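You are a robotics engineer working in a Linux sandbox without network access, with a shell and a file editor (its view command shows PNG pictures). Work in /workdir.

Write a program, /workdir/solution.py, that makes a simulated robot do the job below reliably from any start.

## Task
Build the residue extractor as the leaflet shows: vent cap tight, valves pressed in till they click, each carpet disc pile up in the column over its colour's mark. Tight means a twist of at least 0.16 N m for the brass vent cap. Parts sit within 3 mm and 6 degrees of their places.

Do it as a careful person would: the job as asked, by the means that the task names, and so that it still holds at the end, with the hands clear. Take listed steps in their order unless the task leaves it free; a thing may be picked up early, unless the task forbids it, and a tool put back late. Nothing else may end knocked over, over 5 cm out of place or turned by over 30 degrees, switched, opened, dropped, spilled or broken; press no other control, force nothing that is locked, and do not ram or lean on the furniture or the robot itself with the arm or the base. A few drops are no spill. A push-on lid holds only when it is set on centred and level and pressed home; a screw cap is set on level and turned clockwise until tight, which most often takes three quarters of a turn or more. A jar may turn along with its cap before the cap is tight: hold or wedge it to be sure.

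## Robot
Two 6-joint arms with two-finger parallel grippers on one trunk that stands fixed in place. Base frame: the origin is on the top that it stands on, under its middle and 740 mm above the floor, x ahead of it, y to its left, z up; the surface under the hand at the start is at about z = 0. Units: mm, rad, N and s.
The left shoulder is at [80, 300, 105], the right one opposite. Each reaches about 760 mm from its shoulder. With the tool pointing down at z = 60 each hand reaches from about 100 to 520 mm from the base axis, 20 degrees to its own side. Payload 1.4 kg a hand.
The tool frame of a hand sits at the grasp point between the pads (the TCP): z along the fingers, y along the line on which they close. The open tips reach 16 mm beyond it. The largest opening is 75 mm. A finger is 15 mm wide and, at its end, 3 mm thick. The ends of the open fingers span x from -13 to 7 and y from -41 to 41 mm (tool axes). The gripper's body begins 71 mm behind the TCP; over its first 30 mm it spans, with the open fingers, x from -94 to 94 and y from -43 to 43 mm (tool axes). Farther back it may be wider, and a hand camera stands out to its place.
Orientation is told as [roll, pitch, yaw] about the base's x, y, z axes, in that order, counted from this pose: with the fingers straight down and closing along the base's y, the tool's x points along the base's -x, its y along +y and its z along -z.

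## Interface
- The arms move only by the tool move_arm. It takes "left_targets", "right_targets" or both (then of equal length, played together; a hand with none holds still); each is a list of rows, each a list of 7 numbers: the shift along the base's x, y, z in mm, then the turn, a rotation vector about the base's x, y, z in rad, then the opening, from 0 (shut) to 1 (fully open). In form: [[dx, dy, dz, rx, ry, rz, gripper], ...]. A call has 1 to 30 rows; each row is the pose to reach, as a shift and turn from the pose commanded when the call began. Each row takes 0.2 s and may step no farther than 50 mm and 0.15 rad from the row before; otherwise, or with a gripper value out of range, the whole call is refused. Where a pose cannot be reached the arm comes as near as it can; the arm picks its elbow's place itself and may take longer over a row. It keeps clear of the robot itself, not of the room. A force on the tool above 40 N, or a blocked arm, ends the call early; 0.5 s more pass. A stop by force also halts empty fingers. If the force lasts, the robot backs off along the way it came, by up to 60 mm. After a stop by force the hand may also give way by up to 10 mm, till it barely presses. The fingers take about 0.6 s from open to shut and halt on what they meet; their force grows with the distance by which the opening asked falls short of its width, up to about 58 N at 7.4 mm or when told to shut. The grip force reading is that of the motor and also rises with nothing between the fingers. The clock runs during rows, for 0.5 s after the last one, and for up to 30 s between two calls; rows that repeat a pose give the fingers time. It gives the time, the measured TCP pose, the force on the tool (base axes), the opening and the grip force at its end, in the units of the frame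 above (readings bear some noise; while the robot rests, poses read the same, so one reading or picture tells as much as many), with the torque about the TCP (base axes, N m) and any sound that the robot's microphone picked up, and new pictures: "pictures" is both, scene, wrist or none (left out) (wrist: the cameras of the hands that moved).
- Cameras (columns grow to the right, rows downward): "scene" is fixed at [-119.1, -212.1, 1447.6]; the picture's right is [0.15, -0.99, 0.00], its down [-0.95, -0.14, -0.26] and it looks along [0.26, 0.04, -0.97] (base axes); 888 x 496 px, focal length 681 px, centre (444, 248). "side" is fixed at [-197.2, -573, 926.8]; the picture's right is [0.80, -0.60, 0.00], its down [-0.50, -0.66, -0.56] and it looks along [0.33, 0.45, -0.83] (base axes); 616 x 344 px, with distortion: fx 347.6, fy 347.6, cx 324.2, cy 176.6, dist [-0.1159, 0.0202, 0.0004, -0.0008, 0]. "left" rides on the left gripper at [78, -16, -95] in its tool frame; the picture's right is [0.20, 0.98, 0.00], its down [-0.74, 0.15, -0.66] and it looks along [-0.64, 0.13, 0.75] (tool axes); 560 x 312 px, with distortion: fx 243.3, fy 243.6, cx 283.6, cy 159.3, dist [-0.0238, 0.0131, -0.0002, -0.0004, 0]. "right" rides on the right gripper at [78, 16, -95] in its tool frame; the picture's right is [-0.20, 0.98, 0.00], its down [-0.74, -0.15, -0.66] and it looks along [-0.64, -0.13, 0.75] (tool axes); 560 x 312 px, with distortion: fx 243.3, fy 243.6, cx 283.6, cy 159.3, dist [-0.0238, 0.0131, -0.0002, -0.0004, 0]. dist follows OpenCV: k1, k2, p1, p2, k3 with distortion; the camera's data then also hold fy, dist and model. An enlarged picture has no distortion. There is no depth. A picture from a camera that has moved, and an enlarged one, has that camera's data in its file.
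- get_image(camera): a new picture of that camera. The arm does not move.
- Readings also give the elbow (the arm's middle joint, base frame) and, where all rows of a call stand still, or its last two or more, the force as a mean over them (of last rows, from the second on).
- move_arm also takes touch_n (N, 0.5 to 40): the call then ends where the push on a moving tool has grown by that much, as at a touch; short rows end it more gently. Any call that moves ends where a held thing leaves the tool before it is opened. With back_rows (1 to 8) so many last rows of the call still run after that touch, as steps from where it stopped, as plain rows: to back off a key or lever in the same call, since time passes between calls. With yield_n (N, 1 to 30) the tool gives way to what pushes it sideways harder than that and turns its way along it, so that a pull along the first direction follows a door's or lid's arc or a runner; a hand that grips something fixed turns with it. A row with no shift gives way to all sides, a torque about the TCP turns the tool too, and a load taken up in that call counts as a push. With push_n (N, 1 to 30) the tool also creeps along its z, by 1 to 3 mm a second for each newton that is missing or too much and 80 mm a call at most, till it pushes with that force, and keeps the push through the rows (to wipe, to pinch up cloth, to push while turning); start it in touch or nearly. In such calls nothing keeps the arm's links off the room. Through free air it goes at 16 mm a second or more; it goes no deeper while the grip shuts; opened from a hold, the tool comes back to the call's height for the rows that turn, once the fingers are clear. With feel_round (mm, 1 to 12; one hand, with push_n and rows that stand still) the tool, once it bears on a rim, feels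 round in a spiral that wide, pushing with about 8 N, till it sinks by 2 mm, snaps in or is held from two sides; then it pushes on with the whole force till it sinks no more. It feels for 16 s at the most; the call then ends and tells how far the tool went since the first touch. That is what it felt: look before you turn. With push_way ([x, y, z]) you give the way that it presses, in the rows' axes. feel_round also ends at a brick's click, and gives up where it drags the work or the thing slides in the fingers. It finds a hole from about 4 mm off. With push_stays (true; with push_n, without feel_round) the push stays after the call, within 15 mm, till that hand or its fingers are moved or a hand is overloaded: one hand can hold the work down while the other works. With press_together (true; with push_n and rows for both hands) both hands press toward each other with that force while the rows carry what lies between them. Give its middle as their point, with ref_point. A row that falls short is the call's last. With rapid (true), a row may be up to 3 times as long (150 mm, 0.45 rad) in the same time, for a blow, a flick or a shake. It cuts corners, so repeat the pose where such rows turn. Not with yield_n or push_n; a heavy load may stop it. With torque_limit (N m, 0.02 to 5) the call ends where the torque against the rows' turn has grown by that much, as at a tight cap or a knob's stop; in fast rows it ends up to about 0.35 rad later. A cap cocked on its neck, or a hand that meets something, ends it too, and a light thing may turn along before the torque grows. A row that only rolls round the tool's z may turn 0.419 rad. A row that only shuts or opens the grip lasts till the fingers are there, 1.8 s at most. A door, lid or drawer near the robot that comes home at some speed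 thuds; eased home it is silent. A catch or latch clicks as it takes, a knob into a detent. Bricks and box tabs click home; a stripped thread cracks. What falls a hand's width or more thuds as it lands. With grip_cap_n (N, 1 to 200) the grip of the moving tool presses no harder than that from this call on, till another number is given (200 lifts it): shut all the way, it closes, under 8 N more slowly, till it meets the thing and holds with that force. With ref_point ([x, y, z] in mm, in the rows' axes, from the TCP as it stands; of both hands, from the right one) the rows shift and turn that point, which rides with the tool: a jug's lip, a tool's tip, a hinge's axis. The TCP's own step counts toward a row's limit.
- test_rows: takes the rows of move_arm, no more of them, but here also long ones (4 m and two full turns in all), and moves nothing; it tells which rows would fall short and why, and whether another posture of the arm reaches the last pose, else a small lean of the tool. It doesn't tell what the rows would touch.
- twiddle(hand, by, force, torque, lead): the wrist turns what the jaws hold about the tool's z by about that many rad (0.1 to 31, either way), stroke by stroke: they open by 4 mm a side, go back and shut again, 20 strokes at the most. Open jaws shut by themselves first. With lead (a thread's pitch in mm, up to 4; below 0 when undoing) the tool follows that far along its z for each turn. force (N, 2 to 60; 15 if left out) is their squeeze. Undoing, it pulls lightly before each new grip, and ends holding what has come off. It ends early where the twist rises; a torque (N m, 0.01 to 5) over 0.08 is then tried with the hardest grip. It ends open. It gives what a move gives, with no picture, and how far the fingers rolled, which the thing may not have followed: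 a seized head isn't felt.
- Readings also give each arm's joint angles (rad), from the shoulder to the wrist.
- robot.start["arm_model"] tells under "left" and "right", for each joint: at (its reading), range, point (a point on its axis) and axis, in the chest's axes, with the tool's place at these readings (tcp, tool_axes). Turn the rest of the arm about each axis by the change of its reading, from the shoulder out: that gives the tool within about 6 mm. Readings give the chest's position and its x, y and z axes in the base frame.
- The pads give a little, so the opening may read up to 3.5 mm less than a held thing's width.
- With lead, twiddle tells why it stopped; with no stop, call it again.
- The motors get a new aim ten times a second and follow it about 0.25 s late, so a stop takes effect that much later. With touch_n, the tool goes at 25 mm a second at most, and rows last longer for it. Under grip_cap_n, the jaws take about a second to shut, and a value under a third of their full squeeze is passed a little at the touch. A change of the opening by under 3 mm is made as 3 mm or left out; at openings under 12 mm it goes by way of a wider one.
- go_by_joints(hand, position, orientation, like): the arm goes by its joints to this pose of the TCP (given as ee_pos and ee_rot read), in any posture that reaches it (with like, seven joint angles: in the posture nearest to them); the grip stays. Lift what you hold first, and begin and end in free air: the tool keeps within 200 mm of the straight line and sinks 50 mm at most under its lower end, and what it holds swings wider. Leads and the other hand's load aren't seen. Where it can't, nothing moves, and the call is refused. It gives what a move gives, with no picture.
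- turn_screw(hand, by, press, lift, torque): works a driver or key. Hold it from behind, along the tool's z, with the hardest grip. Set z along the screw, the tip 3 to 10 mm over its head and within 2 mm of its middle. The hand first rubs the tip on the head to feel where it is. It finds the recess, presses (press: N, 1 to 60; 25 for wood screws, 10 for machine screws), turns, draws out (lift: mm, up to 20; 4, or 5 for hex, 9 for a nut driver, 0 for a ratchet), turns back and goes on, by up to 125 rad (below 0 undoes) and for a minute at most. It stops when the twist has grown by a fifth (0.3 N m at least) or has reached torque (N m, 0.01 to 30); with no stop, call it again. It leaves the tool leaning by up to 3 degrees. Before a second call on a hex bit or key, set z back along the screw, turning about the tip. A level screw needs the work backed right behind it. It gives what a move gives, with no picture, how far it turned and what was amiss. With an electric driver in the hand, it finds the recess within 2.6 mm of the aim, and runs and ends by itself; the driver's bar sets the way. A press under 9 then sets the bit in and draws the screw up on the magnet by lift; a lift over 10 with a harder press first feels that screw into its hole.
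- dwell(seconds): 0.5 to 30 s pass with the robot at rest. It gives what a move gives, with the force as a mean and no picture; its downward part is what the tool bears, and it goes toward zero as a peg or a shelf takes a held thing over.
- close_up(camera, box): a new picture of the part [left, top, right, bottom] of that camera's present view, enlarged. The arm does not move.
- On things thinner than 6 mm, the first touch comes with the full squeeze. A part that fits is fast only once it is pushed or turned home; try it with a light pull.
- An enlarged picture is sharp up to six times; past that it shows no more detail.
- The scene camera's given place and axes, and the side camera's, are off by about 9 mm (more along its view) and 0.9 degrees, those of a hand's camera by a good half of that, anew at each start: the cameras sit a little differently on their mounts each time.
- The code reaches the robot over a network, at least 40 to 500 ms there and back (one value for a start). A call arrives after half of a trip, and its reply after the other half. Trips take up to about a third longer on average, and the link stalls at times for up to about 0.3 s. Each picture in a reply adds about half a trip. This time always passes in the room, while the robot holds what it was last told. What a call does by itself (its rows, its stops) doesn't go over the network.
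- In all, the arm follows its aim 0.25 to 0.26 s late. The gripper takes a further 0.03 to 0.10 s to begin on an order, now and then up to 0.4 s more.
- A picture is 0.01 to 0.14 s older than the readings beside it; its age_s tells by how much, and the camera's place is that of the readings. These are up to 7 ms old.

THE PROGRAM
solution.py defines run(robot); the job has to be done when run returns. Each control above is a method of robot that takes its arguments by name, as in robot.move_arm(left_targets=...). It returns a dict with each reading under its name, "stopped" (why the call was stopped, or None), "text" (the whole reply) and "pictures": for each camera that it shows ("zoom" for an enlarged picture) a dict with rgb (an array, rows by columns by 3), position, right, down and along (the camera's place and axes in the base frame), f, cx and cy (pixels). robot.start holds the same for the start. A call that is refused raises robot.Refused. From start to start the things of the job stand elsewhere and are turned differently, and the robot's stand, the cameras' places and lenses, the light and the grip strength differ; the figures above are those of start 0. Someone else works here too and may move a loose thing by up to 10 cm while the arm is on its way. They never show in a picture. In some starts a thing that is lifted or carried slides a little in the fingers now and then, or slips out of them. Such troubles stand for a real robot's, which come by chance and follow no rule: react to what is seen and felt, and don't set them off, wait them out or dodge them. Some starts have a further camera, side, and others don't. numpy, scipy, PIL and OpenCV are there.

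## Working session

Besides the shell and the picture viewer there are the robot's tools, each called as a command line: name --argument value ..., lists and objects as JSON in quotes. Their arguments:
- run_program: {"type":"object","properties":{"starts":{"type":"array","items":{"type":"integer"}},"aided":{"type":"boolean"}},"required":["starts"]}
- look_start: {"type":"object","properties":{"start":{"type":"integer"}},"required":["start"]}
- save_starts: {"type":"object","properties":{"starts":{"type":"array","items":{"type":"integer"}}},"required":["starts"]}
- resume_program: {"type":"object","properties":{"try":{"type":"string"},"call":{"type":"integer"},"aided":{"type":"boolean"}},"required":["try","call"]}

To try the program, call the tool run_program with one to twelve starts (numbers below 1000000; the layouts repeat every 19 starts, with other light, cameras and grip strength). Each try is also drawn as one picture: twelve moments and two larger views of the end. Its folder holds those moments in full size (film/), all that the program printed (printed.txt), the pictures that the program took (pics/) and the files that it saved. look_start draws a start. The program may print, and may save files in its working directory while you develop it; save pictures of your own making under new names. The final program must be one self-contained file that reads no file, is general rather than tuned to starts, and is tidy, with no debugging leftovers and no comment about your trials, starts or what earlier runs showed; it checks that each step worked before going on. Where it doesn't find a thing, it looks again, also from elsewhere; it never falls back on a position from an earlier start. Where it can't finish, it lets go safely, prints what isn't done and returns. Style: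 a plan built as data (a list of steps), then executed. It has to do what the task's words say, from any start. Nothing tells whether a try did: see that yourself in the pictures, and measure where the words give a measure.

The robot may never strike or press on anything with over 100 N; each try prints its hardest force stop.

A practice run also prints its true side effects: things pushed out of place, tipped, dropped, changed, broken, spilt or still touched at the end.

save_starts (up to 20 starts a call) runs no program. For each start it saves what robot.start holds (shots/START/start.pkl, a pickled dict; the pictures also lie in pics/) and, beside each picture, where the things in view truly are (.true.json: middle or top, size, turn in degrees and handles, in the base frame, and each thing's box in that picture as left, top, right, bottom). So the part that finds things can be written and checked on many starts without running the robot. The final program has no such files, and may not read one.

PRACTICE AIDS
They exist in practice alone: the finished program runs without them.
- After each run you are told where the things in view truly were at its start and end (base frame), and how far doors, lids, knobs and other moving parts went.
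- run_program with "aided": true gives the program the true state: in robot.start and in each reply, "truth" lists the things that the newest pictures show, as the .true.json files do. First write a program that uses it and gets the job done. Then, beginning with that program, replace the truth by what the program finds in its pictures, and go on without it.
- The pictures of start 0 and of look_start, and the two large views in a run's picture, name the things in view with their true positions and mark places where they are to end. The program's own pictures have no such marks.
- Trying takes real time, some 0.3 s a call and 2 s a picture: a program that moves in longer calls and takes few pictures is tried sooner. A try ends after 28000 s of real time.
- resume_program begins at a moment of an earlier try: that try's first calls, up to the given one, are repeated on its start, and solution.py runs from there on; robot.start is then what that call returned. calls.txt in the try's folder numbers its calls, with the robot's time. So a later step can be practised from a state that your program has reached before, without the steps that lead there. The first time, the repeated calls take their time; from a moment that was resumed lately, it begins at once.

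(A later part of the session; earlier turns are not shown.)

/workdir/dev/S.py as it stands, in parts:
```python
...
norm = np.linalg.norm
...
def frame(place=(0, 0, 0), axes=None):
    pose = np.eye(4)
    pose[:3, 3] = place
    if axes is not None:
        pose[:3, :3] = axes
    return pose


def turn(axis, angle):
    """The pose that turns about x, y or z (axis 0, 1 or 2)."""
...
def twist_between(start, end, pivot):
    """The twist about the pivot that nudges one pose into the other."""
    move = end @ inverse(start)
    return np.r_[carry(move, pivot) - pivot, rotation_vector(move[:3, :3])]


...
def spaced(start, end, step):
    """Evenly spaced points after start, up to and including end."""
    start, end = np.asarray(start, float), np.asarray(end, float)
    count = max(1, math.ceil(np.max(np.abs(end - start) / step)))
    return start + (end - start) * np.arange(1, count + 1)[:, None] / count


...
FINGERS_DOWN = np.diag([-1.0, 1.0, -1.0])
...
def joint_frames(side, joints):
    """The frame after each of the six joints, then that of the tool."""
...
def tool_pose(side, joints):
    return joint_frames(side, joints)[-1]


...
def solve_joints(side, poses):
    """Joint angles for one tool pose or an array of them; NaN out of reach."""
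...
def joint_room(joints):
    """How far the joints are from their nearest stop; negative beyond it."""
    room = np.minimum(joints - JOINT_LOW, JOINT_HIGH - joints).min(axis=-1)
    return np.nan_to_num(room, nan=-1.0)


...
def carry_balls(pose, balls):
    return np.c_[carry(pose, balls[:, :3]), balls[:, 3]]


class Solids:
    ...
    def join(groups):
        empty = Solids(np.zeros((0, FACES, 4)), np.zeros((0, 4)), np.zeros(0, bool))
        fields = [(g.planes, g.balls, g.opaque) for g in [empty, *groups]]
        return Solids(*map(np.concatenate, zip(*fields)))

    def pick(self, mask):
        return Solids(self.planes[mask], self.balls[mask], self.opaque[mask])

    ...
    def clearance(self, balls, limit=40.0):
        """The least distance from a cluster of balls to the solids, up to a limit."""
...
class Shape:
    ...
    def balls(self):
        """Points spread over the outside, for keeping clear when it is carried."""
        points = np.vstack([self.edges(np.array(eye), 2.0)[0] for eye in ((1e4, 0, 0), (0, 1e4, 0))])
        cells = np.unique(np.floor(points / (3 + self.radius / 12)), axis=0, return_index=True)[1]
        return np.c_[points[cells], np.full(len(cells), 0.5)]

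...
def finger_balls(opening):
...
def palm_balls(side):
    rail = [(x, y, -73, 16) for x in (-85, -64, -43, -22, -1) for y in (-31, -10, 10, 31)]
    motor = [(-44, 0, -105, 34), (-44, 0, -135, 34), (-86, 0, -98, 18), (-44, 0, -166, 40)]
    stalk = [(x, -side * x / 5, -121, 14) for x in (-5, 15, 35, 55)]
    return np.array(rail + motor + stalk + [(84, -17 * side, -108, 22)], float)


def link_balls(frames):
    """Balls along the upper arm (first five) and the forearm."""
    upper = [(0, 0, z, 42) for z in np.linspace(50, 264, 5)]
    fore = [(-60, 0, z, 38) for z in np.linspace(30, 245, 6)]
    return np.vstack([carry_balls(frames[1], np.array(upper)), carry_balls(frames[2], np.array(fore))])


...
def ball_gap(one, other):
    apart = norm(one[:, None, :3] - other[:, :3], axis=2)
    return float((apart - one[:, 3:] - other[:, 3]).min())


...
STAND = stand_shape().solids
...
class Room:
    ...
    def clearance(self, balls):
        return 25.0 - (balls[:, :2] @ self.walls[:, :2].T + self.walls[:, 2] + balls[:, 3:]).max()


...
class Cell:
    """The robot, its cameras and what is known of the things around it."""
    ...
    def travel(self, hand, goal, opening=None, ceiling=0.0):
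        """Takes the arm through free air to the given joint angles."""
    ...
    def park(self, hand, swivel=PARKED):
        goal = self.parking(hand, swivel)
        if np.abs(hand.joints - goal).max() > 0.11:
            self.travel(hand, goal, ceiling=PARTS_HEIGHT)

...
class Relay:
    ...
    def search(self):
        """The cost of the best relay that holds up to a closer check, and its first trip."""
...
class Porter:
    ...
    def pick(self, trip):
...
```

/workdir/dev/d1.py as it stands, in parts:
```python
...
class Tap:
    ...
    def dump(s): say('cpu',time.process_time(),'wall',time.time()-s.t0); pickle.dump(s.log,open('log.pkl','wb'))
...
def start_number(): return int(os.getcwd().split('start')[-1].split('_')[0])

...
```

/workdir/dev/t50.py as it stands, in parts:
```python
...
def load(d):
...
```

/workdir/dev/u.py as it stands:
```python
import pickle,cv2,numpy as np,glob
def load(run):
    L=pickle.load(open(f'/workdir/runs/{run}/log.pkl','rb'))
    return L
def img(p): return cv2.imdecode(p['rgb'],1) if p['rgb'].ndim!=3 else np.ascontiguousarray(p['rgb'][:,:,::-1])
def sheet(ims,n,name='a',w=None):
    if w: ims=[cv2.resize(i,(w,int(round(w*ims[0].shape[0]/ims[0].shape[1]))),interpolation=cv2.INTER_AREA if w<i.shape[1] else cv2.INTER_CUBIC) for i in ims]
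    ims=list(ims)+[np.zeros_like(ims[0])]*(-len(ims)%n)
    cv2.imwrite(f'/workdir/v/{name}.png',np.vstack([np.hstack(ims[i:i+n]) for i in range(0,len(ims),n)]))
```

```bash
cd /workdir/dev; cat > t59.py <<'E'
from d1 import *
good,bad=pickle.load(open('gb.pkl','rb'))
def groups(q):
    fr=joint_frames(-1,q); return dict(fing=carry_balls(fr[-1],finger_balls(41)),rail=carry_balls(fr[-1],palm_balls(-1)[:20]),motor=carry_balls(fr[-1],palm_balls(-1)[20:24]),cam=carry_balls(fr[-1],palm_balls(-1)[24:]),fore=link_balls(fr)[5:]),fr
def feats(q):
    G,fr=groups(q); a=[(norm(b[:,:2],axis=1)-b[:,3]).min() for b in G.values()]
    hand=np.vstack([G[k] for k in('fing','rail','motor','cam')])
    return a+[(norm(G[k][:,:2]-[60,-300],axis=1)-G[k][:,3]).min() for k in('fing','rail','motor','cam')]+[ball_gap(hand,link_balls(fr)[:5])]
Fg=np.array([feats(q) for q in good]); Fb=np.array([feats(q) for q in bad])
print('post-close good');
for i in np.argsort(Fg[:,:5].min(1))[:25]: print(Fg[i].round(),tool_pose(-1,good[i])[:3,3].round(),good[i].round(2))
print('root-close good');
for i in np.argsort(Fg[:,5:9].min(1))[:14]: print(Fg[i].round(),tool_pose(-1,good[i])[:3,3].round(),good[i].round(2))
print('bad');
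for i in np.argsort(-Fb[:,:5].min(1))[:40]: print(Fb[i].round(),tool_pose(-1,bad[i])[:3,3].round(),bad[i].round(2))
E
python t59.py
```

```text
post-close good
[ 37.  19. -35.  22.  13. 325. 304. 263. 232. 177.] [ 68.  81. 153.] [ 1.78 -0.06  1.98  0.52  0.38 -0.71]
[163. 141.  88.  63. -29. 466. 444. 394. 367. 237.] [-61. 206.  65.] [ 1.8   0.48  1.63  0.28 -0.14 -0.42]
[ 84.  69.  41.  78. -27. 386. 370. 346. 332. 216.] [ 24. 143. 115.] [ 1.74  0.31  1.57  0.78  0.   -1.01]
[133. 109.  48.  39. -22. 430. 408. 353. 344. 226.] [-82. 170. 191.] [ 1.81  0.25  1.48  0.57 -0.29 -0.52]
[105.  82.  28.  15. -21. 410. 388. 334. 296. 209.] [ 34. 154. 188.] [ 1.76  0.2   1.53  0.65  0.3  -0.26]
[ 99.  82.  52.  75. -20. 400. 383. 358. 331. 227.] [ 43. 158.  85.] [ 1.79  0.37  1.68  0.56  0.29 -0.96]
[149. 123.  35.  92. -18. 450. 425. 338. 398. 242.] [ -4. 215. 170.] [ 1.71  0.18  1.89 -0.07  0.22  0.79]
[ 94.  77.  59. -17.  54. 298. 287. 293. 279. 191.] [116.  38. 141.] [1.47 0.17 1.56 1.19 0.34 0.91]
[ 44.  29. -16.  52.  -8. 313. 297. 277. 251. 186.] [98. 68. 91.] [ 1.7   0.08  2.    0.6   0.31 -0.96]
[135. 110.  48.  48. -16. 440. 416. 352. 345. 233.] [-31. 191. 181.] [ 1.71  0.23  1.6   0.39 -0.22 -0.37]
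[  2. -10.  22.  12.  36. 265. 255. 259. 255. 188.] [-12.   8. 145.] [ 1.53  0.04  1.77  1.12 -0.31  0.97]
[ -9.  -4.  22.  96. 104. 239. 218. 181. 144. 101.] [ 50. -10. 137.] [ 1.52 -0.37  2.18  0.69 -0.26 -0.46]
[ 86.  81. 108.  -8.  91. 328. 315. 315. 289. 193.] [ 61.  76. 131.] [ 1.34  0.24  1.61  1.01 -0.35  0.81]
[100.  84.  43.  87.  -8. 382. 365. 342. 308. 217.] [ 92. 136.  96.] [ 1.67  0.3   1.71  0.62  0.26 -0.86]
[139. 117.  75.  56.  -7. 444. 422. 376. 342. 234.] [  3. 193.  80.] [ 1.68  0.4   1.65  0.37 -0.12 -0.38]
[ -3.  -6.  17.  43.  77. 261. 241. 201. 222. 183.] [ 20.  18. 163.] [ 1.64 -0.29  2.05  0.73  0.08  0.82]
[151. 129.  52. 118.  -4. 454. 430. 351. 404. 241.] [  8. 221. 162.] [ 1.67  0.23  1.79  0.11 -0.23 -1.05]
[ 18.  -2.  21.   2.  22. 267. 258. 270. 263. 185.] [ 11.   8. 148.] [ 1.57  0.1   1.63  1.26 -0.07  0.97]
[ 97.  75.  35.  42.  -1. 403. 381. 332. 309. 222.] [ -3. 155. 189.] [ 1.66  0.19  1.53  0.65 -0.25 -0.46]
[ -0.  43.  69. 105. 163. 215. 192. 128. 149. 122.] [ -0. -26. 170.] [ 2.01 -0.65  2.37  0.53  0.17 -0.88]
[  6.  -0.  26.  90.  41. 179. 172. 194. 137.  96.] [ 38. -86. 151.] [ 1.69 -0.16  1.85  1.39 -0.17 -0.85]
[ 16.   1.  20.  97. 120. 256. 232. 169. 159. 120.] [106.  10. 130.] [ 1.65 -0.47  2.44  0.26  0.29 -0.55]
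[ 60.  43.   2.  64.  30. 311. 291. 254. 215. 162.] [115.  60. 152.] [ 1.64 -0.09  1.97  0.61  0.33 -0.62]
[ 92.  75.  56.   2.  28. 358. 341. 328. 270. 182.] [ 87.  94. 118.] [1.55 0.25 1.58 0.9  0.2  0.33]
[ 27.  10.   2.  78.   6. 238. 229. 248. 194. 128.] [133. -27. 171.] [ 1.64  0.05  1.68  1.36  0.37 -0.84]
root-close good
[108. 104. 125. 201. 168. 100.  86.  87.  -6.  -4.] [  27. -186.  131.] [ 2.17 -0.62  2.22  1.36  0.23  0.05]
[ 99.  94. 107. 190. 155. 109.  94.  94.   1.   1.] [  35. -176.  135.] [ 2.03 -0.59  2.2   1.34  0.21  0.05]
[ 97.  89.  93. 180. 144. 117. 102. 101.   9.   7.] [  46. -166.  138.] [ 1.9  -0.57  2.17  1.33  0.19  0.04]
[ 87.  81.  85. 173. 137. 126. 111. 108.  16.  13.] [  58. -157.  142.] [ 1.77 -0.54  2.14  1.32  0.17  0.04]
[ 79.  73.  87. 168. 132. 134. 119. 115.  24.  19.] [  73. -149.  145.] [ 1.64 -0.51  2.12  1.3   0.15  0.03]
[105. 101. 109. 196. 187. 113.  96.  73.  25.  10.] [  -2. -165.  124.] [ 1.64 -0.77  2.35  1.13 -0.3   0.09]
[139. 142. 171. 213. 200. 137. 119. 102.  26.  -0.] [ 108. -144.  104.] [ 0.98 -0.63  2.36  1.06 -0.29 -0.05]
[ 91.  91. 106. 189. 181. 119. 102.  80.  26.  14.] [  14. -154.  129.] [ 1.55 -0.73  2.31  1.14 -0.27  0.08]
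[ 83.  84. 108. 185. 177. 126. 109.  87.  29.  19.] [  32. -144.  134.] [ 1.47 -0.69  2.27  1.15 -0.25  0.07]
[ 77.  71.  82. 165. 129. 135. 121. 116.  29.   0.] [ -18. -165.   94.] [ 1.82 -0.53  2.34  1.1  -0.27 -0.03]
[148. 150. 177. 215. 201. 142. 125. 108.  30.   6.] [ 119. -144.  110.] [ 0.95 -0.6   2.32  1.07 -0.27 -0.05]
[ 83.  85. 114. 182. 174. 133. 116.  95.  32.  24.] [  51. -137.  138.] [ 1.38 -0.65  2.23  1.15 -0.22  0.06]
[ 83.  77.  99. 167. 133. 143. 127. 122.  32.  24.] [  90. -142.  148.] [ 1.51 -0.49  2.09  1.29  0.14  0.03]
[158. 160. 182. 218. 203. 148. 130. 114.  35.  12.] [ 131. -143.  116.] [ 0.92 -0.57  2.28  1.08 -0.24 -0.04]
bad
[201. 197. 220. 290. 244.  72.  70. 108.  75.  29.] [ 141. -246.   54.] [ 0.6  -0.39  2.44  1.27 -0.2  -0.96]
[286. 268. 253. 183. 248.  77.  85. 113. 135.  43.] [ 161. -275.   29.] [ 0.56 -0.15  2.44  1.32  0.45  1.73]
[178. 191. 233. 168. 249.  88.  76.  81.  83.  51.] [ 113. -168.   47.] [ 0.55 -0.66  2.65  0.97 -0.36  0.69]
[168. 164. 192. 228. 192.  95. 133. 174.  87.  12.] [ 132. -213.   28.] [ 0.92  0.27  2.22  1.27 -0.07 -0.37]
[180. 176. 211. 149. 213.  88.  82. 105. 106.  50.] [ 109. -180.   42.] [ 0.82 -0.48  2.53  1.06 -0.08  0.85]
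[182. 170. 152. 186. 149.  72.  66.  97.  71.  33.] [ -23. -238.   39.] [ 2.23 -0.47  2.53  1.19 -0.39 -1.09]
[148. 151. 185. 163. 200.  80.  72.  96.  96.  34.] [  44. -170.   82.] [ 0.91 -0.5   2.48  1.24 -0.39  0.78]
[214. 214. 251. 142. 252.  82.  78. 101. 111.  43.] [ 127. -193.   48.] [ 0.52 -0.48  2.52  1.14 -0.13  1.05]
[164. 170. 211. 140. 224.  74.  69.  89.  98.  32.] [  70. -176.   85.] [ 0.75 -0.54  2.46  1.31 -0.3   0.97]
[140. 139. 154. 179. 166.  84.  74.  72. 117.  53.] [ -79. -188.   79.] [ 1.74 -0.69  2.63  1.07 -0.51  1.7 ]
[132. 119. 126. 206. 171. 109.  94.  82.  88.  52.] [ 163. -164.   36.] [ 1.59 -0.66  2.76  0.75  0.46 -0.91]
[119. 126. 161. 206. 188. 129. 136. 167.  56.  -8.] [  76. -160.   45.] [ 0.94  0.05  2.31  1.18 -0.53 -0.38]
[121. 114. 118. 205. 147. 101.  98. 126. 111.  57.] [ 113. -174.   48.] [ 1.21 -0.37  2.42  1.15 -0.21 -1.15]
[114. 115. 149. 194. 160.  77.  67.  97.  62.  27.] [ -11. -192.  105.] [ 1.19 -0.46  2.45  1.33 -0.6   0.34]
[109. 108. 118. 203. 168. 119. 110. 131.  94.  73.] [  81. -142.   20.] [ 1.07 -0.3   2.53  0.94 -0.58 -1.15]
[128. 115. 114. 117.  96.  88.  93. 117. 153.  42.] [  45. -175.   65.] [ 2.12 -0.22  2.34  1.41  0.05 -1.65]
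[117. 101.  96. 156.  95. 100. 137. 178.  87.   8.] [ 115. -191.   69.] [ 1.32  0.17  2.14  1.42  0.1  -0.24]
[ 91. 103. 131. 171. 187. 124. 107.  84. 103.  56.] [ -18. -127.   47.] [ 1.31 -0.68  2.79  0.63 -0.58  0.91]
[ 98.  89. 105. 178. 138. 127. 113. 110.  24.  -8.] [ -36. -187.   86.] [ 1.95 -0.55  2.39  1.09 -0.3  -0.04]
[ 90.  81.  82. 168. 121. 126. 114. 123.  40.   2.] [ 109. -147.   71.] [ 1.62 -0.47  2.42  1.01  0.26 -0.34]
[ 44.  46.  65.  99.  87. 167. 157. 161. 143. 119.] [ 36. -85. 155.] [ 1.93 -0.32  1.99  1.28  0.1  -1.  ]
[ 44.  42.  74. 113. 103. 174. 161. 145. 164. 100.] [122. -71.  64.] [ 1.87 -0.32  2.56  0.66  0.58 -1.31]
[ 41.  45.  67.  95.  90. 182. 171. 180. 164. 116.] [ 15. -76.  64.] [ 1.44 -0.21  2.31  0.87 -0.27  0.77]
[ 89.  70.  60. 135.  40. 102. 118. 155.  45.  -4.] [  63. -180.   87.] [ 1.82 -0.13  2.21  1.37  0.16 -0.12]
[ 56.  46.  40.  98.  43. 208. 211. 250. 142.  68.] [126. -83.  20.] [ 1.5   0.27  2.04  1.05  0.24 -0.29]
[ 40.  39.  55.  88.  64. 179. 174. 171. 207. 124.] [ 84. -65.  90.] [ 1.76 -0.25  2.22  1.07  0.15 -1.56]
[ 38.  48.  71. 103. 107. 242. 224. 196. 139.  91.] [ 62. -20.  91.] [ 1.36 -0.26  2.25  0.64 -0.28  0.21]
[ 48.  38.  56. 130. 103. 168. 155. 147. 163. 116.] [ -77. -121.  130.] [ 1.82 -0.42  2.23  1.03 -0.33  0.99]
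[ 37.  39.  72.  77.  88. 191. 182. 194. 200. 129.] [ 25. -64.  79.] [ 1.4  -0.15  2.2   0.98 -0.24  1.  ]
[ 33.  33.  66. 113. 151. 207. 183. 131. 107.  74.] [-45. -61. 141.] [ 1.82 -0.62  2.37  0.6  -0.35 -0.36]
[ 60.  51.  82.  32.  49. 354. 341. 341. 329. 205.] [ -6. 100. 119.] [ 1.49  0.35  1.56  0.97 -0.41  0.97]
[ 30.  65.  92. 129. 182. 181. 162.  98. 156.  83.] [ 21. -53.  71.] [ 1.71 -0.77  2.74  0.39 -0.27 -1.28]
[ 35.  30.  32.  76.  35. 179. 172. 196. 149. 105.] [  8. -92. 149.] [ 1.83 -0.14  1.84  1.42 -0.19 -0.95]
[ 85.  73.  50. 109.  30. 117. 125. 165. 121.  68.] [  25. -162.   77.] [ 1.83 -0.09  2.16  1.38 -0.22 -1.02]
[ 30.  29.  50.  91.  56. 173. 167. 177. 176. 116.] [ 79. -79.  63.] [ 1.81 -0.19  2.28  0.99  0.19 -1.19]
[116. 101.  59. 116.  28. 106. 113. 151. 129.  63.] [  -1. -184.   28.] [ 1.78  0.01  2.33  1.26 -0.46 -1.4 ]
[ 28.  26.  49. 126.  98. 162. 148. 156. 124.  81.] [ 40. -99.  89.] [ 2.01 -0.33  2.28  1.03  0.6   0.8 ]
[ 38.  26.  38. 116.  83. 169. 156. 162. 132. 101.] [ -53. -117.  112.] [ 1.73 -0.33  2.22  1.03 -0.37  0.62]
[ 66.  57.  76.  25.  74. 150. 147. 169. 207. 101.] [ 41. -87. 121.] [ 1.52 -0.22  2.03  1.41  0.06  1.93]
[ 38.  25.  40. 102.  28. 152. 149. 188. 122.  68.] [  20. -131.   89.] [ 1.63 -0.06  2.07  1.37 -0.39 -0.96]
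```

View /workdir/start0/pics/000_side.png

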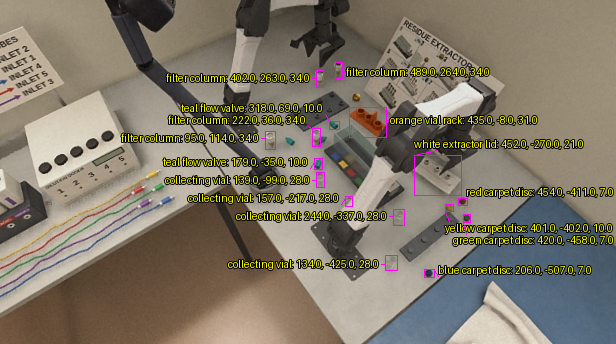

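```bash
cd /workdir/dev; cat > e1.py <<'E'
from d1 import *
import d1
def pose(x,y,z,lean,roll):
    a=math.atan2(y+300,x-60)
    return frame((x,y,z))@turn(2,a)@turn(1,-lean)@frame(axes=FINGERS_DOWN)@turn(2,roll)
def go(robot):
    tap=Tap(robot); c=Cell(tap); h=c.hands[1]; out=[]
    lean,roll=[(0.26,0),(0.26,1.57),(0.26,-1.57),(0.9,0),(1.3,0),(0.9,1.57)][start_number()]
    c.park(c.hands[0],1.0); c.travel(h,np.array([0.6,-0.3,1.9,1.2,0,0]))
    o=tool_pose(h.side,h.aim)
    for x in range(-40,261,20):
      for y in range(-300,161,20):
        col=np.array([pose(x,y,z,lean,roll) for z in range(210,0,-10)]); q=solve_joints(-1,col); ok=joint_room(q)>0.01
        if not ok.any(): continue
        q=q[ok]; top=q[0]; qs=np.vstack([spaced(h.aim,top,np.abs(top-h.aim).max()/7.9),q[1:]])
        rows=[[*twist_between(o,tool_pose(h.side,x),o[:3,3]).tolist(),.55] for x in qs]
        try: r=robot.test_rows(right_targets=rows); t=r['text']
        except robot.Refused as e: t='REFUSED '+str(e)
        out.append((x,y,qs,t))
    pickle.dump(out,open('probe.pkl','wb')); tap.dump()
E
```

```text
(no output)
```

run_program --starts '[0,1,2,3,4,5]'

```text
start 0: the program ran to its end; ended at 45 s after 375 calls; force stops 0; side effects: none; picture: runs/021_start0/film.png
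truly, at the start (base frame, mm): orange vial rack middle [435.0, -8.0, 31.0], turned -83.0 degrees; white extractor lid middle [452.0, -270.0, 21.0], turned -80.0 degrees; collecting vial middle [157.0, -217.0, 28.0], turned -144.0 degrees; filter column middle [489.0, 264.0, 34.0], turned -159.0 degrees; blue carpet disc middle [206.0, -507.0, 7.0], turned -50.0 degrees; collecting vial middle [134.0, -425.0, 28.0], turned 143.0 degrees; filter column middle [402.0, 263.0, 34.0], turned 126.0 degrees; yellow carpet disc middle [401.0, -402.0, 10.0], turned -180.0 degrees; collecting vial middle [139.0, -99.0, 28.0], turned 180.0 degrees; filter column middle [222.0, 36.0, 34.0], turned -166.0 degrees; red carpet disc middle [454.0, -411.0, 7.0], turned -65.0 degrees; collecting vial middle [244.0, -337.0, 28.0], turned -111.0 degrees; filter column middle [95.0, 114.0, 34.0], turned 6.0 degrees; green carpet disc middle [420.0, -458.0, 7.0], turned 37.0 degrees; teal flow valve middle [179.0, -35.0, 10.0], turned -144.0 degrees; teal flow valve middle [318.0, 69.0, 10.0], turned -85.0 degrees
truly, at the end (base frame, mm): orange vial rack middle [435.0, -8.0, 31.0], turned -83.0 degrees; white extractor lid middle [452.0, -270.0, 21.0], turned -80.0 degrees; collecting vial middle [157.0, -217.0, 28.0], turned -144.0 degrees; filter column middle [489.0, 264.0, 34.0], turned -159.0 degrees; blue carpet disc middle [206.0, -507.0, 7.0], turned -50.0 degrees; collecting vial middle [134.0, -425.0, 28.0], turned 143.0 degrees; filter column middle [402.0, 263.0, 34.0], turned 126.0 degrees; yellow carpet disc middle [401.0, -402.0, 10.0], turned -180.0 degrees; collecting vial middle [139.0, -99.0, 28.0], turned 180.0 degrees; filter column middle [222.0, 36.0,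 34.0], turned -166.0 degrees; red carpet disc middle [454.0, -411.0, 7.0], turned -65.0 degrees; collecting vial middle [244.0, -337.0, 28.0], turned -111.0 degrees; filter column middle [95.0, 114.0, 34.0], turned 6.0 degrees; green carpet disc middle [420.0, -458.0, 7.0], turned 37.0 degrees; teal flow valve middle [179.0, -35.0, 10.0], turned -144.0 degrees; teal flow valve middle [318.0, 69.0, 10.0], turned -85.0 degrees

start 1: the program ran to its end; ended at 64 s after 388 calls; force stops 0; side effects: none; picture: runs/021_start1/film.png
truly, at the start (base frame, mm): orange vial rack middle [410.0, 114.0, 31.0], turned 180.0 degrees; white extractor lid middle [419.0, -110.0, 21.0], turned 100.0 degrees; collecting vial middle [130.0, -394.0, 28.0], turned 101.0 degrees; filter column middle [158.0, 196.0, 34.0], turned 11.0 degrees; blue carpet disc middle [448.0, -434.0, 7.0], turned 69.0 degrees; collecting vial middle [170.0, -91.0, 28.0], turned 49.0 degrees; filter column middle [379.0, 254.0, 42.0], turned 3.0 degrees; yellow carpet disc middle [134.0, -163.0, 7.0], turned -53.0 degrees; collecting vial middle [287.0, -278.0, 28.0], turned 35.0 degrees; filter column middle [290.0, 343.0, 34.0], turned 121.0 degrees; red carpet disc middle [143.0, -348.0, 7.0], turned -48.0 degrees; collecting vial middle [456.0, -343.0, 28.0], turned 161.0 degrees; filter column middle [432.0, 38.0, 34.0], turned 137.0 degrees; green carpet disc middle [433.0, -243.0, 7.0], turned -98.0 degrees; teal flow valve middle [149.0, 14.0, 10.0], turned 5.0 degrees; teal flow valve middle [161.0, 267.0, 10.0], turned 85.0 degrees
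truly, at the end (base frame, mm): orange vial rack middle [410.0, 114.0, 31.0], turned 180.0 degrees; white extractor lid middle [419.0, -110.0, 21.0], turned 100.0 degrees; collecting vial middle [130.0, -394.0, 28.0], turned 101.0 degrees; filter column middle [158.0, 196.0, 34.0], turned 11.0 degrees; blue carpet disc middle [448.0, -434.0, 7.0], turned 69.0 degrees; collecting vial middle [170.0, -91.0, 28.0], turned 49.0 degrees; filter column middle [379.0, 254.0, 42.0], turned 3.0 degrees; yellow carpet disc middle [134.0, -163.0, 7.0], turned -53.0 degrees; collecting vial middle [287.0, -278.0, 28.0], turned 35.0 degrees; filter column middle [290.0, 343.0, 34.0], turned 121.0 degrees; red carpet disc middle [143.0, -348.0, 7.0], turned -48.0 degrees; collecting vial middle [456.0, -343.0, 28.0], turned 161.0 degrees; filter column middle [432.0, 38.0, 34.0], turned 137.0 degrees; green carpet disc middle [433.0, -243.0, 7.0], turned -98.0 degrees; teal flow valve middle [149.0, 14.0, 10.0], turned 5.0 degrees; teal flow valve middle [161.0, 267.0, 10.0], turned 85.0 degrees

start 2: the program ran to its end; ended at 50 s after 363 calls; force stops 0; side effects: none; picture: runs/021_start2/film.png
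truly, at the start (base frame, mm): orange vial rack middle [410.0, -238.0, 31.0], turned 82.0 degrees; white extractor lid middle [237.0, -538.0, 21.0], turned 179.0 degrees; collecting vial middle [188.0, -310.0, 28.0], turned -87.0 degrees; filter column middle [139.0, -23.0, 34.0], turned 78.0 degrees; blue carpet disc middle [186.0, -720.0, 7.0], turned 176.0 degrees; collecting vial middle [122.0, -234.0, 28.0], turned 43.0 degrees; filter column middle [140.0, -133.0, 34.0], turned -167.0 degrees; yellow carpet disc middle [362.0, -465.0, 7.0], turned 147.0 degrees; collecting vial middle [98.0, -640.0, 28.0], turned -83.0 degrees; filter column middle [315.0, 72.0, 34.0], turned -168.0 degrees; red carpet disc middle [487.0, -557.0, 7.0], turned -175.0 degrees; collecting vial middle [276.0, -683.0, 28.0], turned -32.0 degrees; filter column middle [479.0, 22.0, 34.0], turned -60.0 degrees; green carpet disc middle [446.0, -417.0, 7.0], turned 75.0 degrees; teal flow valve middle [199.0, -72.0, 11.0], turned -90.0 degrees; teal flow valve middle [110.0, 41.0, 10.0], turned 119.0 degrees
truly, at the end (base frame, mm): orange vial rack middle [410.0, -238.0, 31.0], turned 82.0 degrees; white extractor lid middle [237.0, -538.0, 21.0], turned 179.0 degrees; collecting vial middle [188.0, -310.0, 28.0], turned -87.0 degrees; filter column middle [139.0, -23.0, 34.0], turned 78.0 degrees; blue carpet disc middle [186.0, -720.0, 7.0], turned 176.0 degrees; collecting vial middle [122.0, -234.0, 28.0], turned 43.0 degrees; filter column middle [140.0, -133.0, 34.0], turned -167.0 degrees; yellow carpet disc middle [362.0, -465.0, 7.0], turned 147.0 degrees; collecting vial middle [98.0, -640.0, 28.0], turned -83.0 degrees; filter column middle [315.0, 72.0, 34.0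], turned -168.0 degrees; red carpet disc middle [487.0, -557.0, 7.0], turned -175.0 degrees; collecting vial middle [276.0, -683.0, 28.0], turned -32.0 degrees; filter column middle [479.0, 22.0, 34.0], turned -60.0 degrees; green carpet disc middle [446.0, -417.0, 7.0], turned 75.0 degrees; teal flow valve middle [199.0, -72.0, 11.0], turned -90.0 degrees; teal flow valve middle [110.0, 41.0, 10.0], turned 119.0 degrees

start 3: the program ran to its end; ended at 93 s after 336 calls; force stops 0; side effects: none; picture: runs/021_start3/film.png
truly, at the start (base frame, mm): orange vial rack middle [378.0, -32.0, 31.0], turned -90.0 degrees; white extractor lid middle [425.0, -286.0, 21.0], turned -97.0 degrees; collecting vial middle [508.0, -495.0, 28.0], turned -108.0 degrees; filter column middle [230.0, 280.0, 34.0], turned -66.0 degrees; blue carpet disc middle [410.0, -442.0, 7.0], turned 85.0 degrees; collecting vial middle [121.0, -144.0, 28.0], turned -136.0 degrees; filter column middle [450.0, 74.0, 34.0], turned -19.0 degrees; yellow carpet disc middle [161.0, -423.0, 7.0], turned 132.0 degrees; collecting vial middle [503.0, -447.0, 28.0], turned 130.0 degrees; filter column middle [87.0, -2.0, 34.0], turned 123.0 degrees; red carpet disc middle [147.0, -471.0, 7.0], turned -155.0 degrees; collecting vial middle [444.0, -122.0, 28.0], turned 71.0 degrees; filter column middle [212.0, 118.0, 42.0], turned 98.0 degrees; green carpet disc middle [202.0, -393.0, 7.0], turned 66.0 degrees; teal flow valve middle [308.0, 259.0, 10.0], turned 128.0 degrees; teal flow valve middle [134.0, 201.0, 10.0], turned -168.0 degrees
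truly, at the end (base frame, mm): orange vial rack middle [378.0, -32.0, 31.0], turned -90.0 degrees; white extractor lid middle [425.0, -286.0, 21.0], turned -97.0 degrees; collecting vial middle [508.0, -495.0, 28.0], turned -108.0 degrees; filter column middle [230.0, 280.0, 34.0], turned -66.0 degrees; blue carpet disc middle [410.0, -442.0, 7.0], turned 85.0 degrees; collecting vial middle [121.0, -144.0, 28.0], turned -136.0 degrees; filter column middle [450.0, 74.0, 34.0], turned -19.0 degrees; yellow carpet disc middle [161.0, -423.0, 7.0], turned 132.0 degrees; collecting vial middle [503.0, -447.0, 28.0], turned 130.0 degrees; filter column middle [87.0, -2.0, 34.0], turned 123.0 degrees; red carpet disc middle [147.0, -471.0, 7.0], turned -155.0 degrees; collecting vial middle [444.0, -122.0, 28.0], turned 71.0 degrees; filter column middle [212.0, 118.0, 42.0], turned 98.0 degrees; green carpet disc middle [202.0, -393.0, 7.0], turned 66.0 degrees; teal flow valve middle [308.0, 259.0, 10.0], turned 128.0 degrees; teal flow valve middle [134.0, 201.0, 10.0], turned -168.0 degrees

start 4: the program ran to its end; ended at 36 s after 301 calls; force stops 0; side effects: none; picture: runs/021_start4/film.png
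truly, at the start (base frame, mm): orange vial rack middle [390.0, -235.0, 31.0], turned 91.0 degrees; white extractor lid middle [444.0, -455.0, 21.0], turned -88.0 degrees; collecting vial middle [433.0, -589.0, 28.0], turned 156.0 degrees; filter column middle [241.0, 100.0, 34.0], turned -69.0 degrees; blue carpet disc middle [440.0, -677.0, 7.0], turned -137.0 degrees; collecting vial middle [186.0, -192.0, 28.0], turned -115.0 degrees; filter column middle [439.0, 115.0, 34.0], turned -64.0 degrees; yellow carpet disc middle [143.0, -383.0, 7.0], turned 173.0 degrees; collecting vial middle [135.0, -487.0, 28.0], turned -156.0 degrees; filter column middle [93.0, -140.0, 11.0], turned 169.0 degrees; red carpet disc middle [235.0, -702.0, 7.0], turned -155.0 degrees; collecting vial middle [141.0, -293.0, 28.0], turned -168.0 degrees; filter column middle [176.0, 7.0, 11.0], turned -144.0 degrees; green carpet disc middle [374.0, -449.0, 7.0], turned 113.0 degrees; teal flow valve middle [457.0, -86.0, 10.0], turned -116.0 degrees; teal flow valve middle [135.0, -57.0, 10.0], turned 62.0 degrees
truly, at the end (base frame, mm): orange vial rack middle [390.0, -235.0, 31.0], turned 91.0 degrees; white extractor lid middle [444.0, -455.0, 21.0], turned -88.0 degrees; collecting vial middle [433.0, -589.0, 28.0], turned 156.0 degrees; filter column middle [241.0, 100.0, 34.0], turned -69.0 degrees; blue carpet disc middle [440.0, -677.0, 7.0], turned -137.0 degrees; collecting vial middle [186.0, -192.0, 28.0], turned -115.0 degrees; filter column middle [439.0, 115.0, 34.0], turned -64.0 degrees; yellow carpet disc middle [143.0, -383.0, 7.0], turned 173.0 degrees; collecting vial middle [135.0, -487.0, 28.0], turned -156.0 degrees; filter column middle [93.0, -140.0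, 11.0], turned 169.0 degrees; red carpet disc middle [235.0, -702.0, 7.0], turned -155.0 degrees; collecting vial middle [141.0, -293.0, 28.0], turned -168.0 degrees; filter column middle [176.0, 7.0, 11.0], turned -144.0 degrees; green carpet disc middle [374.0, -449.0, 7.0], turned 113.0 degrees; teal flow valve middle [457.0, -86.0, 10.0], turned -116.0 degrees; teal flow valve middle [135.0, -57.0, 10.0], turned 62.0 degrees

start 5: the program ran to its end; ended at 134 s after 384 calls; force stops 0; side effects: none; picture: runs/021_start5/film.png
truly, at the start (base frame, mm): orange vial rack middle [415.0, 59.0, 31.0], turned -97.0 degrees; white extractor lid middle [431.0, -175.0, 21.0], turned -90.0 degrees; collecting vial middle [146.0, 67.0, 28.0], turned 130.0 degrees; filter column middle [249.0, 389.0, 34.0], turned 35.0 degrees; blue carpet disc middle [131.0, -77.0, 7.0], turned -13.0 degrees; collecting vial middle [33.0, -111.0, 28.0], turned 158.0 degrees; filter column middle [524.0, 270.0, 34.0], turned -41.0 degrees; yellow carpet disc middle [383.0, -380.0, 7.0], turned 119.0 degrees; collecting vial middle [348.0, -218.0, 28.0], turned 95.0 degrees; filter column middle [343.0, 348.0, 34.0], turned -126.0 degrees; red carpet disc middle [335.0, -400.0, 7.0], turned 117.0 degrees; collecting vial middle [156.0, -168.0, 28.0], turned -28.0 degrees; filter column middle [149.0, 249.0, 34.0], turned -107.0 degrees; green carpet disc middle [361.0, -143.0, 7.0], turned -59.0 degrees; teal flow valve middle [310.0, 418.0, 10.0], turned 48.0 degrees; teal flow valve middle [483.0, 57.0, 10.0], turned -7.0 degrees
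truly, at the end (base frame, mm): orange vial rack middle [415.0, 59.0, 31.0], turned -97.0 degrees; white extractor lid middle [431.0, -175.0, 21.0], turned -90.0 degrees; collecting vial middle [146.0, 67.0, 28.0], turned 130.0 degrees; filter column middle [249.0, 389.0, 34.0], turned 35.0 degrees; blue carpet disc middle [131.0, -77.0, 7.0], turned -13.0 degrees; collecting vial middle [33.0, -111.0, 28.0], turned 158.0 degrees; filter column middle [524.0, 270.0, 34.0], turned -41.0 degrees; yellow carpet disc middle [383.0, -380.0, 7.0], turned 119.0 degrees; collecting vial middle [348.0, -218.0, 28.0], turned 95.0 degrees; filter column middle [343.0, 348.0, 34.0], turned -126.0 degrees; red carpet disc middle [335.0, -400.0, 7.0], turned 117.0 degrees; collecting vial middle [156.0, -168.0, 28.0], turned -28.0 degrees; filter column middle [149.0, 249.0, 34.0], turned -107.0 degrees; green carpet disc middle [361.0, -143.0, 7.0], turned -59.0 degrees; teal flow valve middle [310.0, 418.0, 10.0], turned 48.0 degrees; teal flow valve middle [483.0, 57.0, 10.0], turned -7.0 degrees
```

```bash
cd /workdir/dev; cat > t59.py <<'E'
from d1 import *
import re,sys
for s in map(int,sys.argv[1:]):
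    P=pickle.load(open(f'/workdir/runs/021_start{s}/probe.pkl','rb')); M={}
    for x,y,qs,t in P:
        if t.startswith('every'): M[x,y]='.'; continue
        m=re.search(r'\(row (\d+): ([^;]*);',t)
        if not m: M[x,y]='?'; continue
        k=int(m[1]); M[x,y]=('#' if k<=8 else str(round(tool_pose(-1,qs[k-1])[2,3]))) if 'body' in m[2] else m[2][:1]+'!'
    print('config',s); print('    '+''.join(f'{y:4d}' for y in range(160,-301,-20)))
    for x in range(260,-41,-20): print(f'{x:4d}'+''.join(f'{M.get((x,y),""):>4}' for y in range(160,-301,-20)))
E
python t59.py 0 1 2 3 4 5
```

```text
config 0
     160 140 120 100  80  60  40  20   0 -20 -40 -60 -80-100-120-140-160-180-200-220-240-260-280-300
 260   .   .   .   .   .   .   .   .   .   .   .   .   .   .   .   .   .   .   .   .   .   .   .   .
 240   .   .   .   .   .   .   .   .   .   .   .   .   .   .   .   .   .   .   .   .  30  50  50  50
 220   .   .   .   .   .   .   .   .   .   .   .   .   .   .   .   .   .   .  40  50  70  70  80  80
 200   .   .   .   .   .   .   .   .   .   .   .   .   .   .   .   .   .  50  70  80  90  90  90  90
 180   .   .   .   .   .   .   .   .   .   .   .   .   .   .   .   .  50  70  80  90 100 100 100 100
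 160   .   .   .   .   .   .   .   .   .   .   .   .   .   .   .  40  70  80  90 100 100 110 120 120
 140  10   .   .   .   .   .   .   .   .   .   .   .   .   .   .  50  80  90 100 110 120 120 130 130
 120  30   .   .   .   .   .   .   .   .   .   .   .   .   .  30  70  90 100 110 120 130 130 130   #
 100  40   .   .   .   .   .  10  20  30  20  10   .   .   .  50  80  90 100 110 120 130   #   #   #
  80  30   .   .   .   .  10  50  70  70  60  60  40  20  10  50  80  90 100 120 130   #   #   #   #
  60   .   .  10  10   .  30  70 110 110 110  90  80  80  10  50  80  90 100 120 130   #   #   #    
  40  t!  t!  30  30  20  50 130 160 160 150 150 150 140  10  50  80  90 100 120 130 130   #   #    
  20  t!  t!  t!  70  20  50 200 200   #   #   #   # 200  10  40  80  90 100 110 120 130   #        
   0  t!  t!  t! 110  60  60   #   #   #   #   #   #   #  80  30  70  90 100 110 120 120 130        
 -20  t!  t!  t! 150 110 100   #   #   #   #   #   #   # 140  10  50  80  90 100 110 120            
 -40  t!  t!  t!   # 150 150   #   #   #   #   #   #   # 200  10  40  70  80  90 100                
config 1
     160 140 120 100  80  60  40  20   0 -20 -40 -60 -80-100-120-140-160-180-200-220-240-260-280-300
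 260   .   .   .   .   .   .   .   .   .   .   .   .   .   .   .   .   .   .   .   .   .   .   .   .
 240   .   .   .   .   .   .   .   .   .   .   .   .   .   .   .   .   .   .   .   .   .   .   .   .
 220   .   .   .   .   .   .   .   .   .   .   .   .   .   .   .   .   .   .   .   .   .   .   .   .
 200   .   .   .   .   .   .   .   .   .   .   .   .   .   .   .   .   .   .   .   .   .  60  70  70
 180   .   .   .   .   .   .   .   .   .   .   .   .   .   .   .   .   .   .   .  60  80  90 100 100
 160   .   .   .   .   .   .   .   .   .   .   .   .   .   .   .   .   .   .  70  90 110 120 130 130
 140   .   .   .   .   .   .   .   .   .   .   .   .   .   .   .   .  20  60  90 110 130   #   #   #
 120   .   .   .   .   .   .   .   .   .   .   .   .   .   .   .  30  50  80 110 130   #   #   #   #
 100   .   .   .   .   .   .   .  20  50  20   .   .   .   .  20  40  70  90 120   #   #   #   #   #
  80  60   .   .   .   .   .  20 100 100  60   .   .   .   .  20  50  80 100 130   #   #   #   #   #
  60  60   .   .   .   .  30 100 160 140 100  50   .   .   .  20  50  80 100 130   #   #   #   #   #
  40  60   .   .  20  50  70 180   # 190  60  90  50  50   .  20  50  80 100 130   #   #   #   #   #
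  20  50  10  10  40  80 110   #   #   # 100 130 100  50   .  10  40  70  90 120   #   #   #   #   #
   0  30   .  10  60 100   #   #   #   # 160 200 150  50  10   .  30  60  80 110 130   #   #   #   #
 -20  t!   .  10  60 140   #   #   # 140   #   #   #  60  20   .  10  40  60  90 110   #   #   #   #
 -40  t!  t!  10  50   #   #   #   # 200   #   #   #  90  30   .   .  10  30  70  90 110 120 130   #
config 2
     160 140 120 100  80  60  40  20   0 -20 -40 -60 -80-100-120-140-160-180-200-220-240-260-280-300
 260   .   .   .   .   .   .   .   .   .   .   .   .   .   .   .   .   .   .   .   .   .   .   .   .
 240   .   .   .   .   .   .   .   .   .   .   .   .   .   .   .   .   .   .   .   .   .   .   .   .
 220   .   .   .   .   .   .   .   .   .   .   .   .   .   .   .   .   .   .   .   .   .   .   .   .
 200   .   .   .   .   .   .   .   .   .   .   .   .   .   .   .   .   .   .   .   .   .   .  70  70
 180   .   .   .   .   .   .   .   .   .   .   .   .   .   .   .   .   .  10  20  60  80  90 100 100
 160   .   .   .   .   .   .  10   .   .   .   .   .   .   .   .   .  10  40  70  90 100 120 130 130
 140  10   .   .   .  10  40  50  10   .   .   .   .   .   .   .  10  40  60  90 110 130   #   #   #
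 120  30   .   .  10  60  60  60  60  40  20   .   .   .   .   .  30  60  80 100 130   #   #   #   #
 100  50  10   .  40  90 110 100  90  70  50  50  40  30   .  20  40  70  90 120   #   #   #   #   #
  80  t!   .  10  50 150 160 150 140 110 100 120 100  30   .  20  50  80 100 120   #   #           #
  60  t!   .  20  60 200 200 190 180 170 180 180 150  20   .  30  50  80 100 130   #               #
  40  t!   .  20 200   #   #   #   #   #   #   # 120  50   .  20  50  80 100 130               #   #
  20  t!   .  30   #   #   #   #   #   #   #   #   #  50   .  20  40  70  90 120               #   #
   0  t!  30  80   #   #   #   #   #   #   #   #   #  50   .   .  20  50  80                   #   #
 -20  t!  90 140   #   #   #   #   #   #   #   #   #  50   .   .   .  20  60                   #   #
 -40  t! 150 190   #   #   #   #   #   #   #   #   #   #   .   .   .   .                         130
config 3
     160 140 120 100  80  60  40  20   0 -20 -40 -60 -80-100-120-140-160-180-200-220-240-260-280-300
 260   .   .   .   .   .   .   .   .   .   .   .   .   .   .   .   .   .   .   . 120 130 140 140 140
 240   .   .   .   .   .   .   .   .   .   .   .   .   .   .   .   .  50 120 140 150 150 150 150 150
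 220   .   .   .   .   .   .   .   .   .   .   .   .   .   .  60  60 130 140 150 160 160 160 160 160
 200   .   .   .   .   .   .   .   .   .   .   .   .   .  60  60 130 140 150 160 160 170 170 170 170
 180   .   .   .   .   .   .   .   .   .   .   .   .  60  60 120 140 150 160 160 170 170 170 170 170
 160   .   .   .   .   .   .   .   .   .   .   .   .  60  60 140 150 160 160 170 170 170 170        
 140   .   .   .   .   .   .   .   .   .   .   .  60  60 120 150 160 160 170 170 170                
 120   .   .   .   .   .  10  10  10   .   .   .  60  60 130 150 160 170 170 170                    
 100   .   .   .   .  10  20  60  40  40  10  60  60  60 140 150 160 170 170 170                    
  80  50  50  50  50  20  70  80  80  70  60  60  60 100 140 150 160 170 170                        
  60  90  90  90  50  60 120 120 110 110 110  90  60 100 140 160 160 170 170                        
  40 100 110 100  90  60 170 170 160 160 150 100  60 100 140 150 160 170 170                        
  20 140 150 140  90 110   #   #   #   #   #  60  60  60 140 150 160 170 170 160                    
   0 180 190 180 100   #   #   #   #   #   #  60  60  60 130 150 160 160 170 170                    
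 -20   #   #   # 130   #   #   #   #   #   # 110  60  60 120 150 160 160 170 170 170                
 -40   #   #   # 170   #   #   #   #   #   # 170  90  50  60 140 150 160 160 170 170                
config 4
     160 140 120 100  80  60  40  20   0 -20 -40 -60 -80-100-120-140-160-180-200-220-240-260-280-300
 260   .   .   .   .   .   .   .   .   .   .   .   .   .   .   .   .   .   .   .   . 170 180 180 180
 240   .   .   .   .   .   .   .   .   .   .   .   .   .   .   .   .   .   . 180 190 200 200   #   #
 220   .   .   .   .   .   .   .   .   .   .   .   .   .   .   . 110 160 180 200 200   #   #   #   #
 200   .   .   .   .   .   .   .   .   .   .   .   .   .   . 110 160 190 200   #   #   #            
 180   .   .   .   .   .   .   .   .   .   .   .   .   . 120 120 180 200   #   #                    
 160   .   .   .   .   .   .   .   .   .   .   .   . 110 120 180 200   #   #                        
 140   .   .   .   .   .   .   .   .   .   .   . 100 120 120 190   #   #                            
 120   .   .   .   .   .  30  30  30   .   .   . 110 120 170 200   #   #                            
 100   .   .   .   .  40  80  80  40   .   .   . 120 120 180 200   #                                
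  80 100 110 110 100  90 100  90  90  70   .   . 120 120 180 200   #                                
  60 110 150 150 140 110 140 140 120 110 110  90 120 120 180   #   #                                
  40 150 170 160 150 170 200 190 170 160 150 100 120 120 180 200   #                                
  20 150   # 200 160   #   #   #   #   #   #   . 110 120 180 200   #                                
   0 190   #   # 200   #   #   #   #   #   #   . 100 120 170 200   #   #                            
 -20   #   #   #   #   #   #   #   #   #   # 110   . 110 120 190   #   #                            
 -40   #   #   #   #   #   #   #   #   #   #   #  90   . 110 170 200   #   #                        
config 5
     160 140 120 100  80  60  40  20   0 -20 -40 -60 -80-100-120-140-160-180-200-220-240-260-280-300
 260   .   .   .   .   .   .   .   .   .   .   .   .   .   .   .   .   .   .   .   .   .  40  40  40
 240   .   .   .   .   .   .   .   .   .   .   .   .   .   .   .   .   .   .  40  40  50  50  60  60
 220   .   .   .   .   .   .   .   .   .   .   .   .   .   .   .   .   .  40  50  60  60  70  70  70
 200   .   .   .   .   .   .   .   .   .   .   .   .   .   .   .   .  40  50  60  70 120 120 130 130
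 180   .   .   .   .   .   .   .   .   .   .   .   .   .   .   .  40  50  60 110 120   #   #   #   #
 160   .   .   .   .   .   .   .   .   .   .   .   .   .   .  40  50  60 110 130   #   #   #   #   #
 140   .   .   .   .  10  10  20   .   .   .   .   .   .   .  40  70  70 120   #   #   #   #   #   #
 120   .   .   .  20  30  50  30   .   .   .   .   .   .   .  60  70 120   #   #   #   #   #   #    
 100   .   .   .  40  80  90  40  10   .   .   .   .   .  60  70  70 120   #   #   #   #   #   #    
  80  30   .   .  90 140 140  70   .   .   .   .   .   .  60  70  80 130   #   #   #   #   #   #    
  60  30   .   . 150 190 160 100  80   .  10  20   .   .  60  70  80 130   #   #   #   #   #   #    
  40  30   .  50   #   # 200  80  80  80  80  70   .   .  60  70  80 130   #   #   #   #   #   #   #
  20   .  50 190   #   #   # 130 140 140  90 100  70   .  60  70  70 120   #   #   #   #   #   #   #
   0   .  50   #   #   #   # 180 200 190 150 170  70   .   .  70  70 120   #   #   #   #   #   #   #
 -20  10  50   #   #   #   #   #   #   #   #   #  60   .   .  60  70  70 120   #   #   #   #   #   #
 -40  50   #   #   #   #   #   #   #   #   #   #  20   .   .   .  60  70 110 130   #   #   #   #   #
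```

```bash
cd /workdir/dev; cat > t59.py <<'E'
from d1 import *
import re,sys
rows=[]
for s in range(6):
    for x,y,qs,t in pickle.load(open(f'/workdir/runs/021_start{s}/probe.pkl','rb')):
        if t.startswith('every'): rows.append((s,x,y,qs[-1],None)); continue
        m=re.search(r'\(row (\d+): ([^;]*);',t)
        if m and 'body' in m[2] and int(m[1])>8: k=int(m[1]); rows.append((s,x,y,qs[k-2],qs[k-1]))
pickle.dump(rows,open('gb.pkl','wb'))
post=STAND.pick(np.abs(STAND.balls[:,1])<100); tur=STAND.pick(STAND.balls[:,1]<-100)
def feats(q):
    fr=joint_frames(-1,q); G=[carry_balls(fr[-1],finger_balls(41)),carry_balls(fr[-1],palm_balls(-1)[:20]),carry_balls(fr[-1],palm_balls(-1)[20:24]),carry_balls(fr[-1],palm_balls(-1)[24:]),link_balls(fr)[5:]]
    return [post.clearance(b,99) for b in G]+[tur.clearance(b,99) for b in G]+[ball_gap(np.vstack(G[:4]),link_balls(fr)[:5])]
for s in range(6):
  for grp in(0,1):
    F=np.array([feats(b) for s_,x,y,g,b in rows if s_==s and b is not None and (math.hypot(x,y)<math.hypot(x-60,y+300)-70)==grp])
    Gd=np.array([feats(g) for s_,x,y,g,b in rows if s_==s and b is not None and (math.hypot(x,y)<math.hypot(x-60,y+300)-70)==grp])
    print(s,'post' if grp else 'turr',len(F),'bad clearance pct',np.percentile(F.min(1),[0,10,50,90,100]).round(),'lastgood',np.percentile(Gd.min(1),[0,10,50,90,100]).round(),'which',np.bincount(F.argmin(1),minlength=11))
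E
python t59.py
```

```text
0 turr 104 bad clearance pct [-19. -15. -12.  -3.   4.] lastgood [-13.  -9.  -6.   0.   4.] which [ 0  0  0  0  0  0  0  0 37  0 67]
0 post 61 bad clearance pct [-64. -44. -13.  19.  43.] lastgood [-64. -45. -13.  21.  43.] which [ 3 29  0  3 22  0  0  0  4  0  0]
1 turr 66 bad clearance pct [ 0.  2.  6. 12. 13.] lastgood [ 4.  4.  9. 14. 17.] which [ 0  0  0  0  0 43 23  0  0  0  0]
1 post 55 bad clearance pct [-48. -39. -12.  17.  36.] lastgood [-48. -39. -12.  17.  36.] which [12  7  1 16 17  0  1  1  0  0  0]
2 turr 59 bad clearance pct [-3.  1.  7. 12. 15.] lastgood [ 4.  4.  9. 14. 17.] which [ 0  0  0  0  0 34 25  0  0  0  0]
2 post 62 bad clearance pct [-57. -46. -21.  14.  19.] lastgood [-57. -46. -21.  16.  27.] which [11 17  5  0 26  2  1  0  0  0  0]
3 turr 107 bad clearance pct [-17. -16.  -6.  -1.   3.] lastgood [-16. -10.  -1.   4.   6.] which [ 0  0  0  0  0  0  0  0 68  0 39]
3 post 87 bad clearance pct [-69. -35.  -7.  11.  21.] lastgood [-69. -35. -10.  11.  28.] which [10 23 12  6  5  0  0  1 30  0  0]
4 turr 36 bad clearance pct [-19. -19.  -7.   5.   9.] lastgood [-9. -9. -6.  3.  9.] which [ 0  0  0  0  0  0  0  0 36  0  0]
4 post 71 bad clearance pct [-46. -30.  -4.   9.  18.] lastgood [-46. -30.  -4.   8.  22.] which [10 12 10  7  0  0  0  2 27  3  0]
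5 turr 67 bad clearance pct [-28. -22. -12.  -4.   2.] lastgood [-22. -17. -12.   0.   6.] which [ 0  0  0  0  0  0 16 51  0  0  0]
5 post 58 bad clearance pct [-42. -33. -14.   6.  34.] lastgood [-42. -33. -12.   6.  34.] which [13  5  2 27  3  0  0  6  0  2  0]
```

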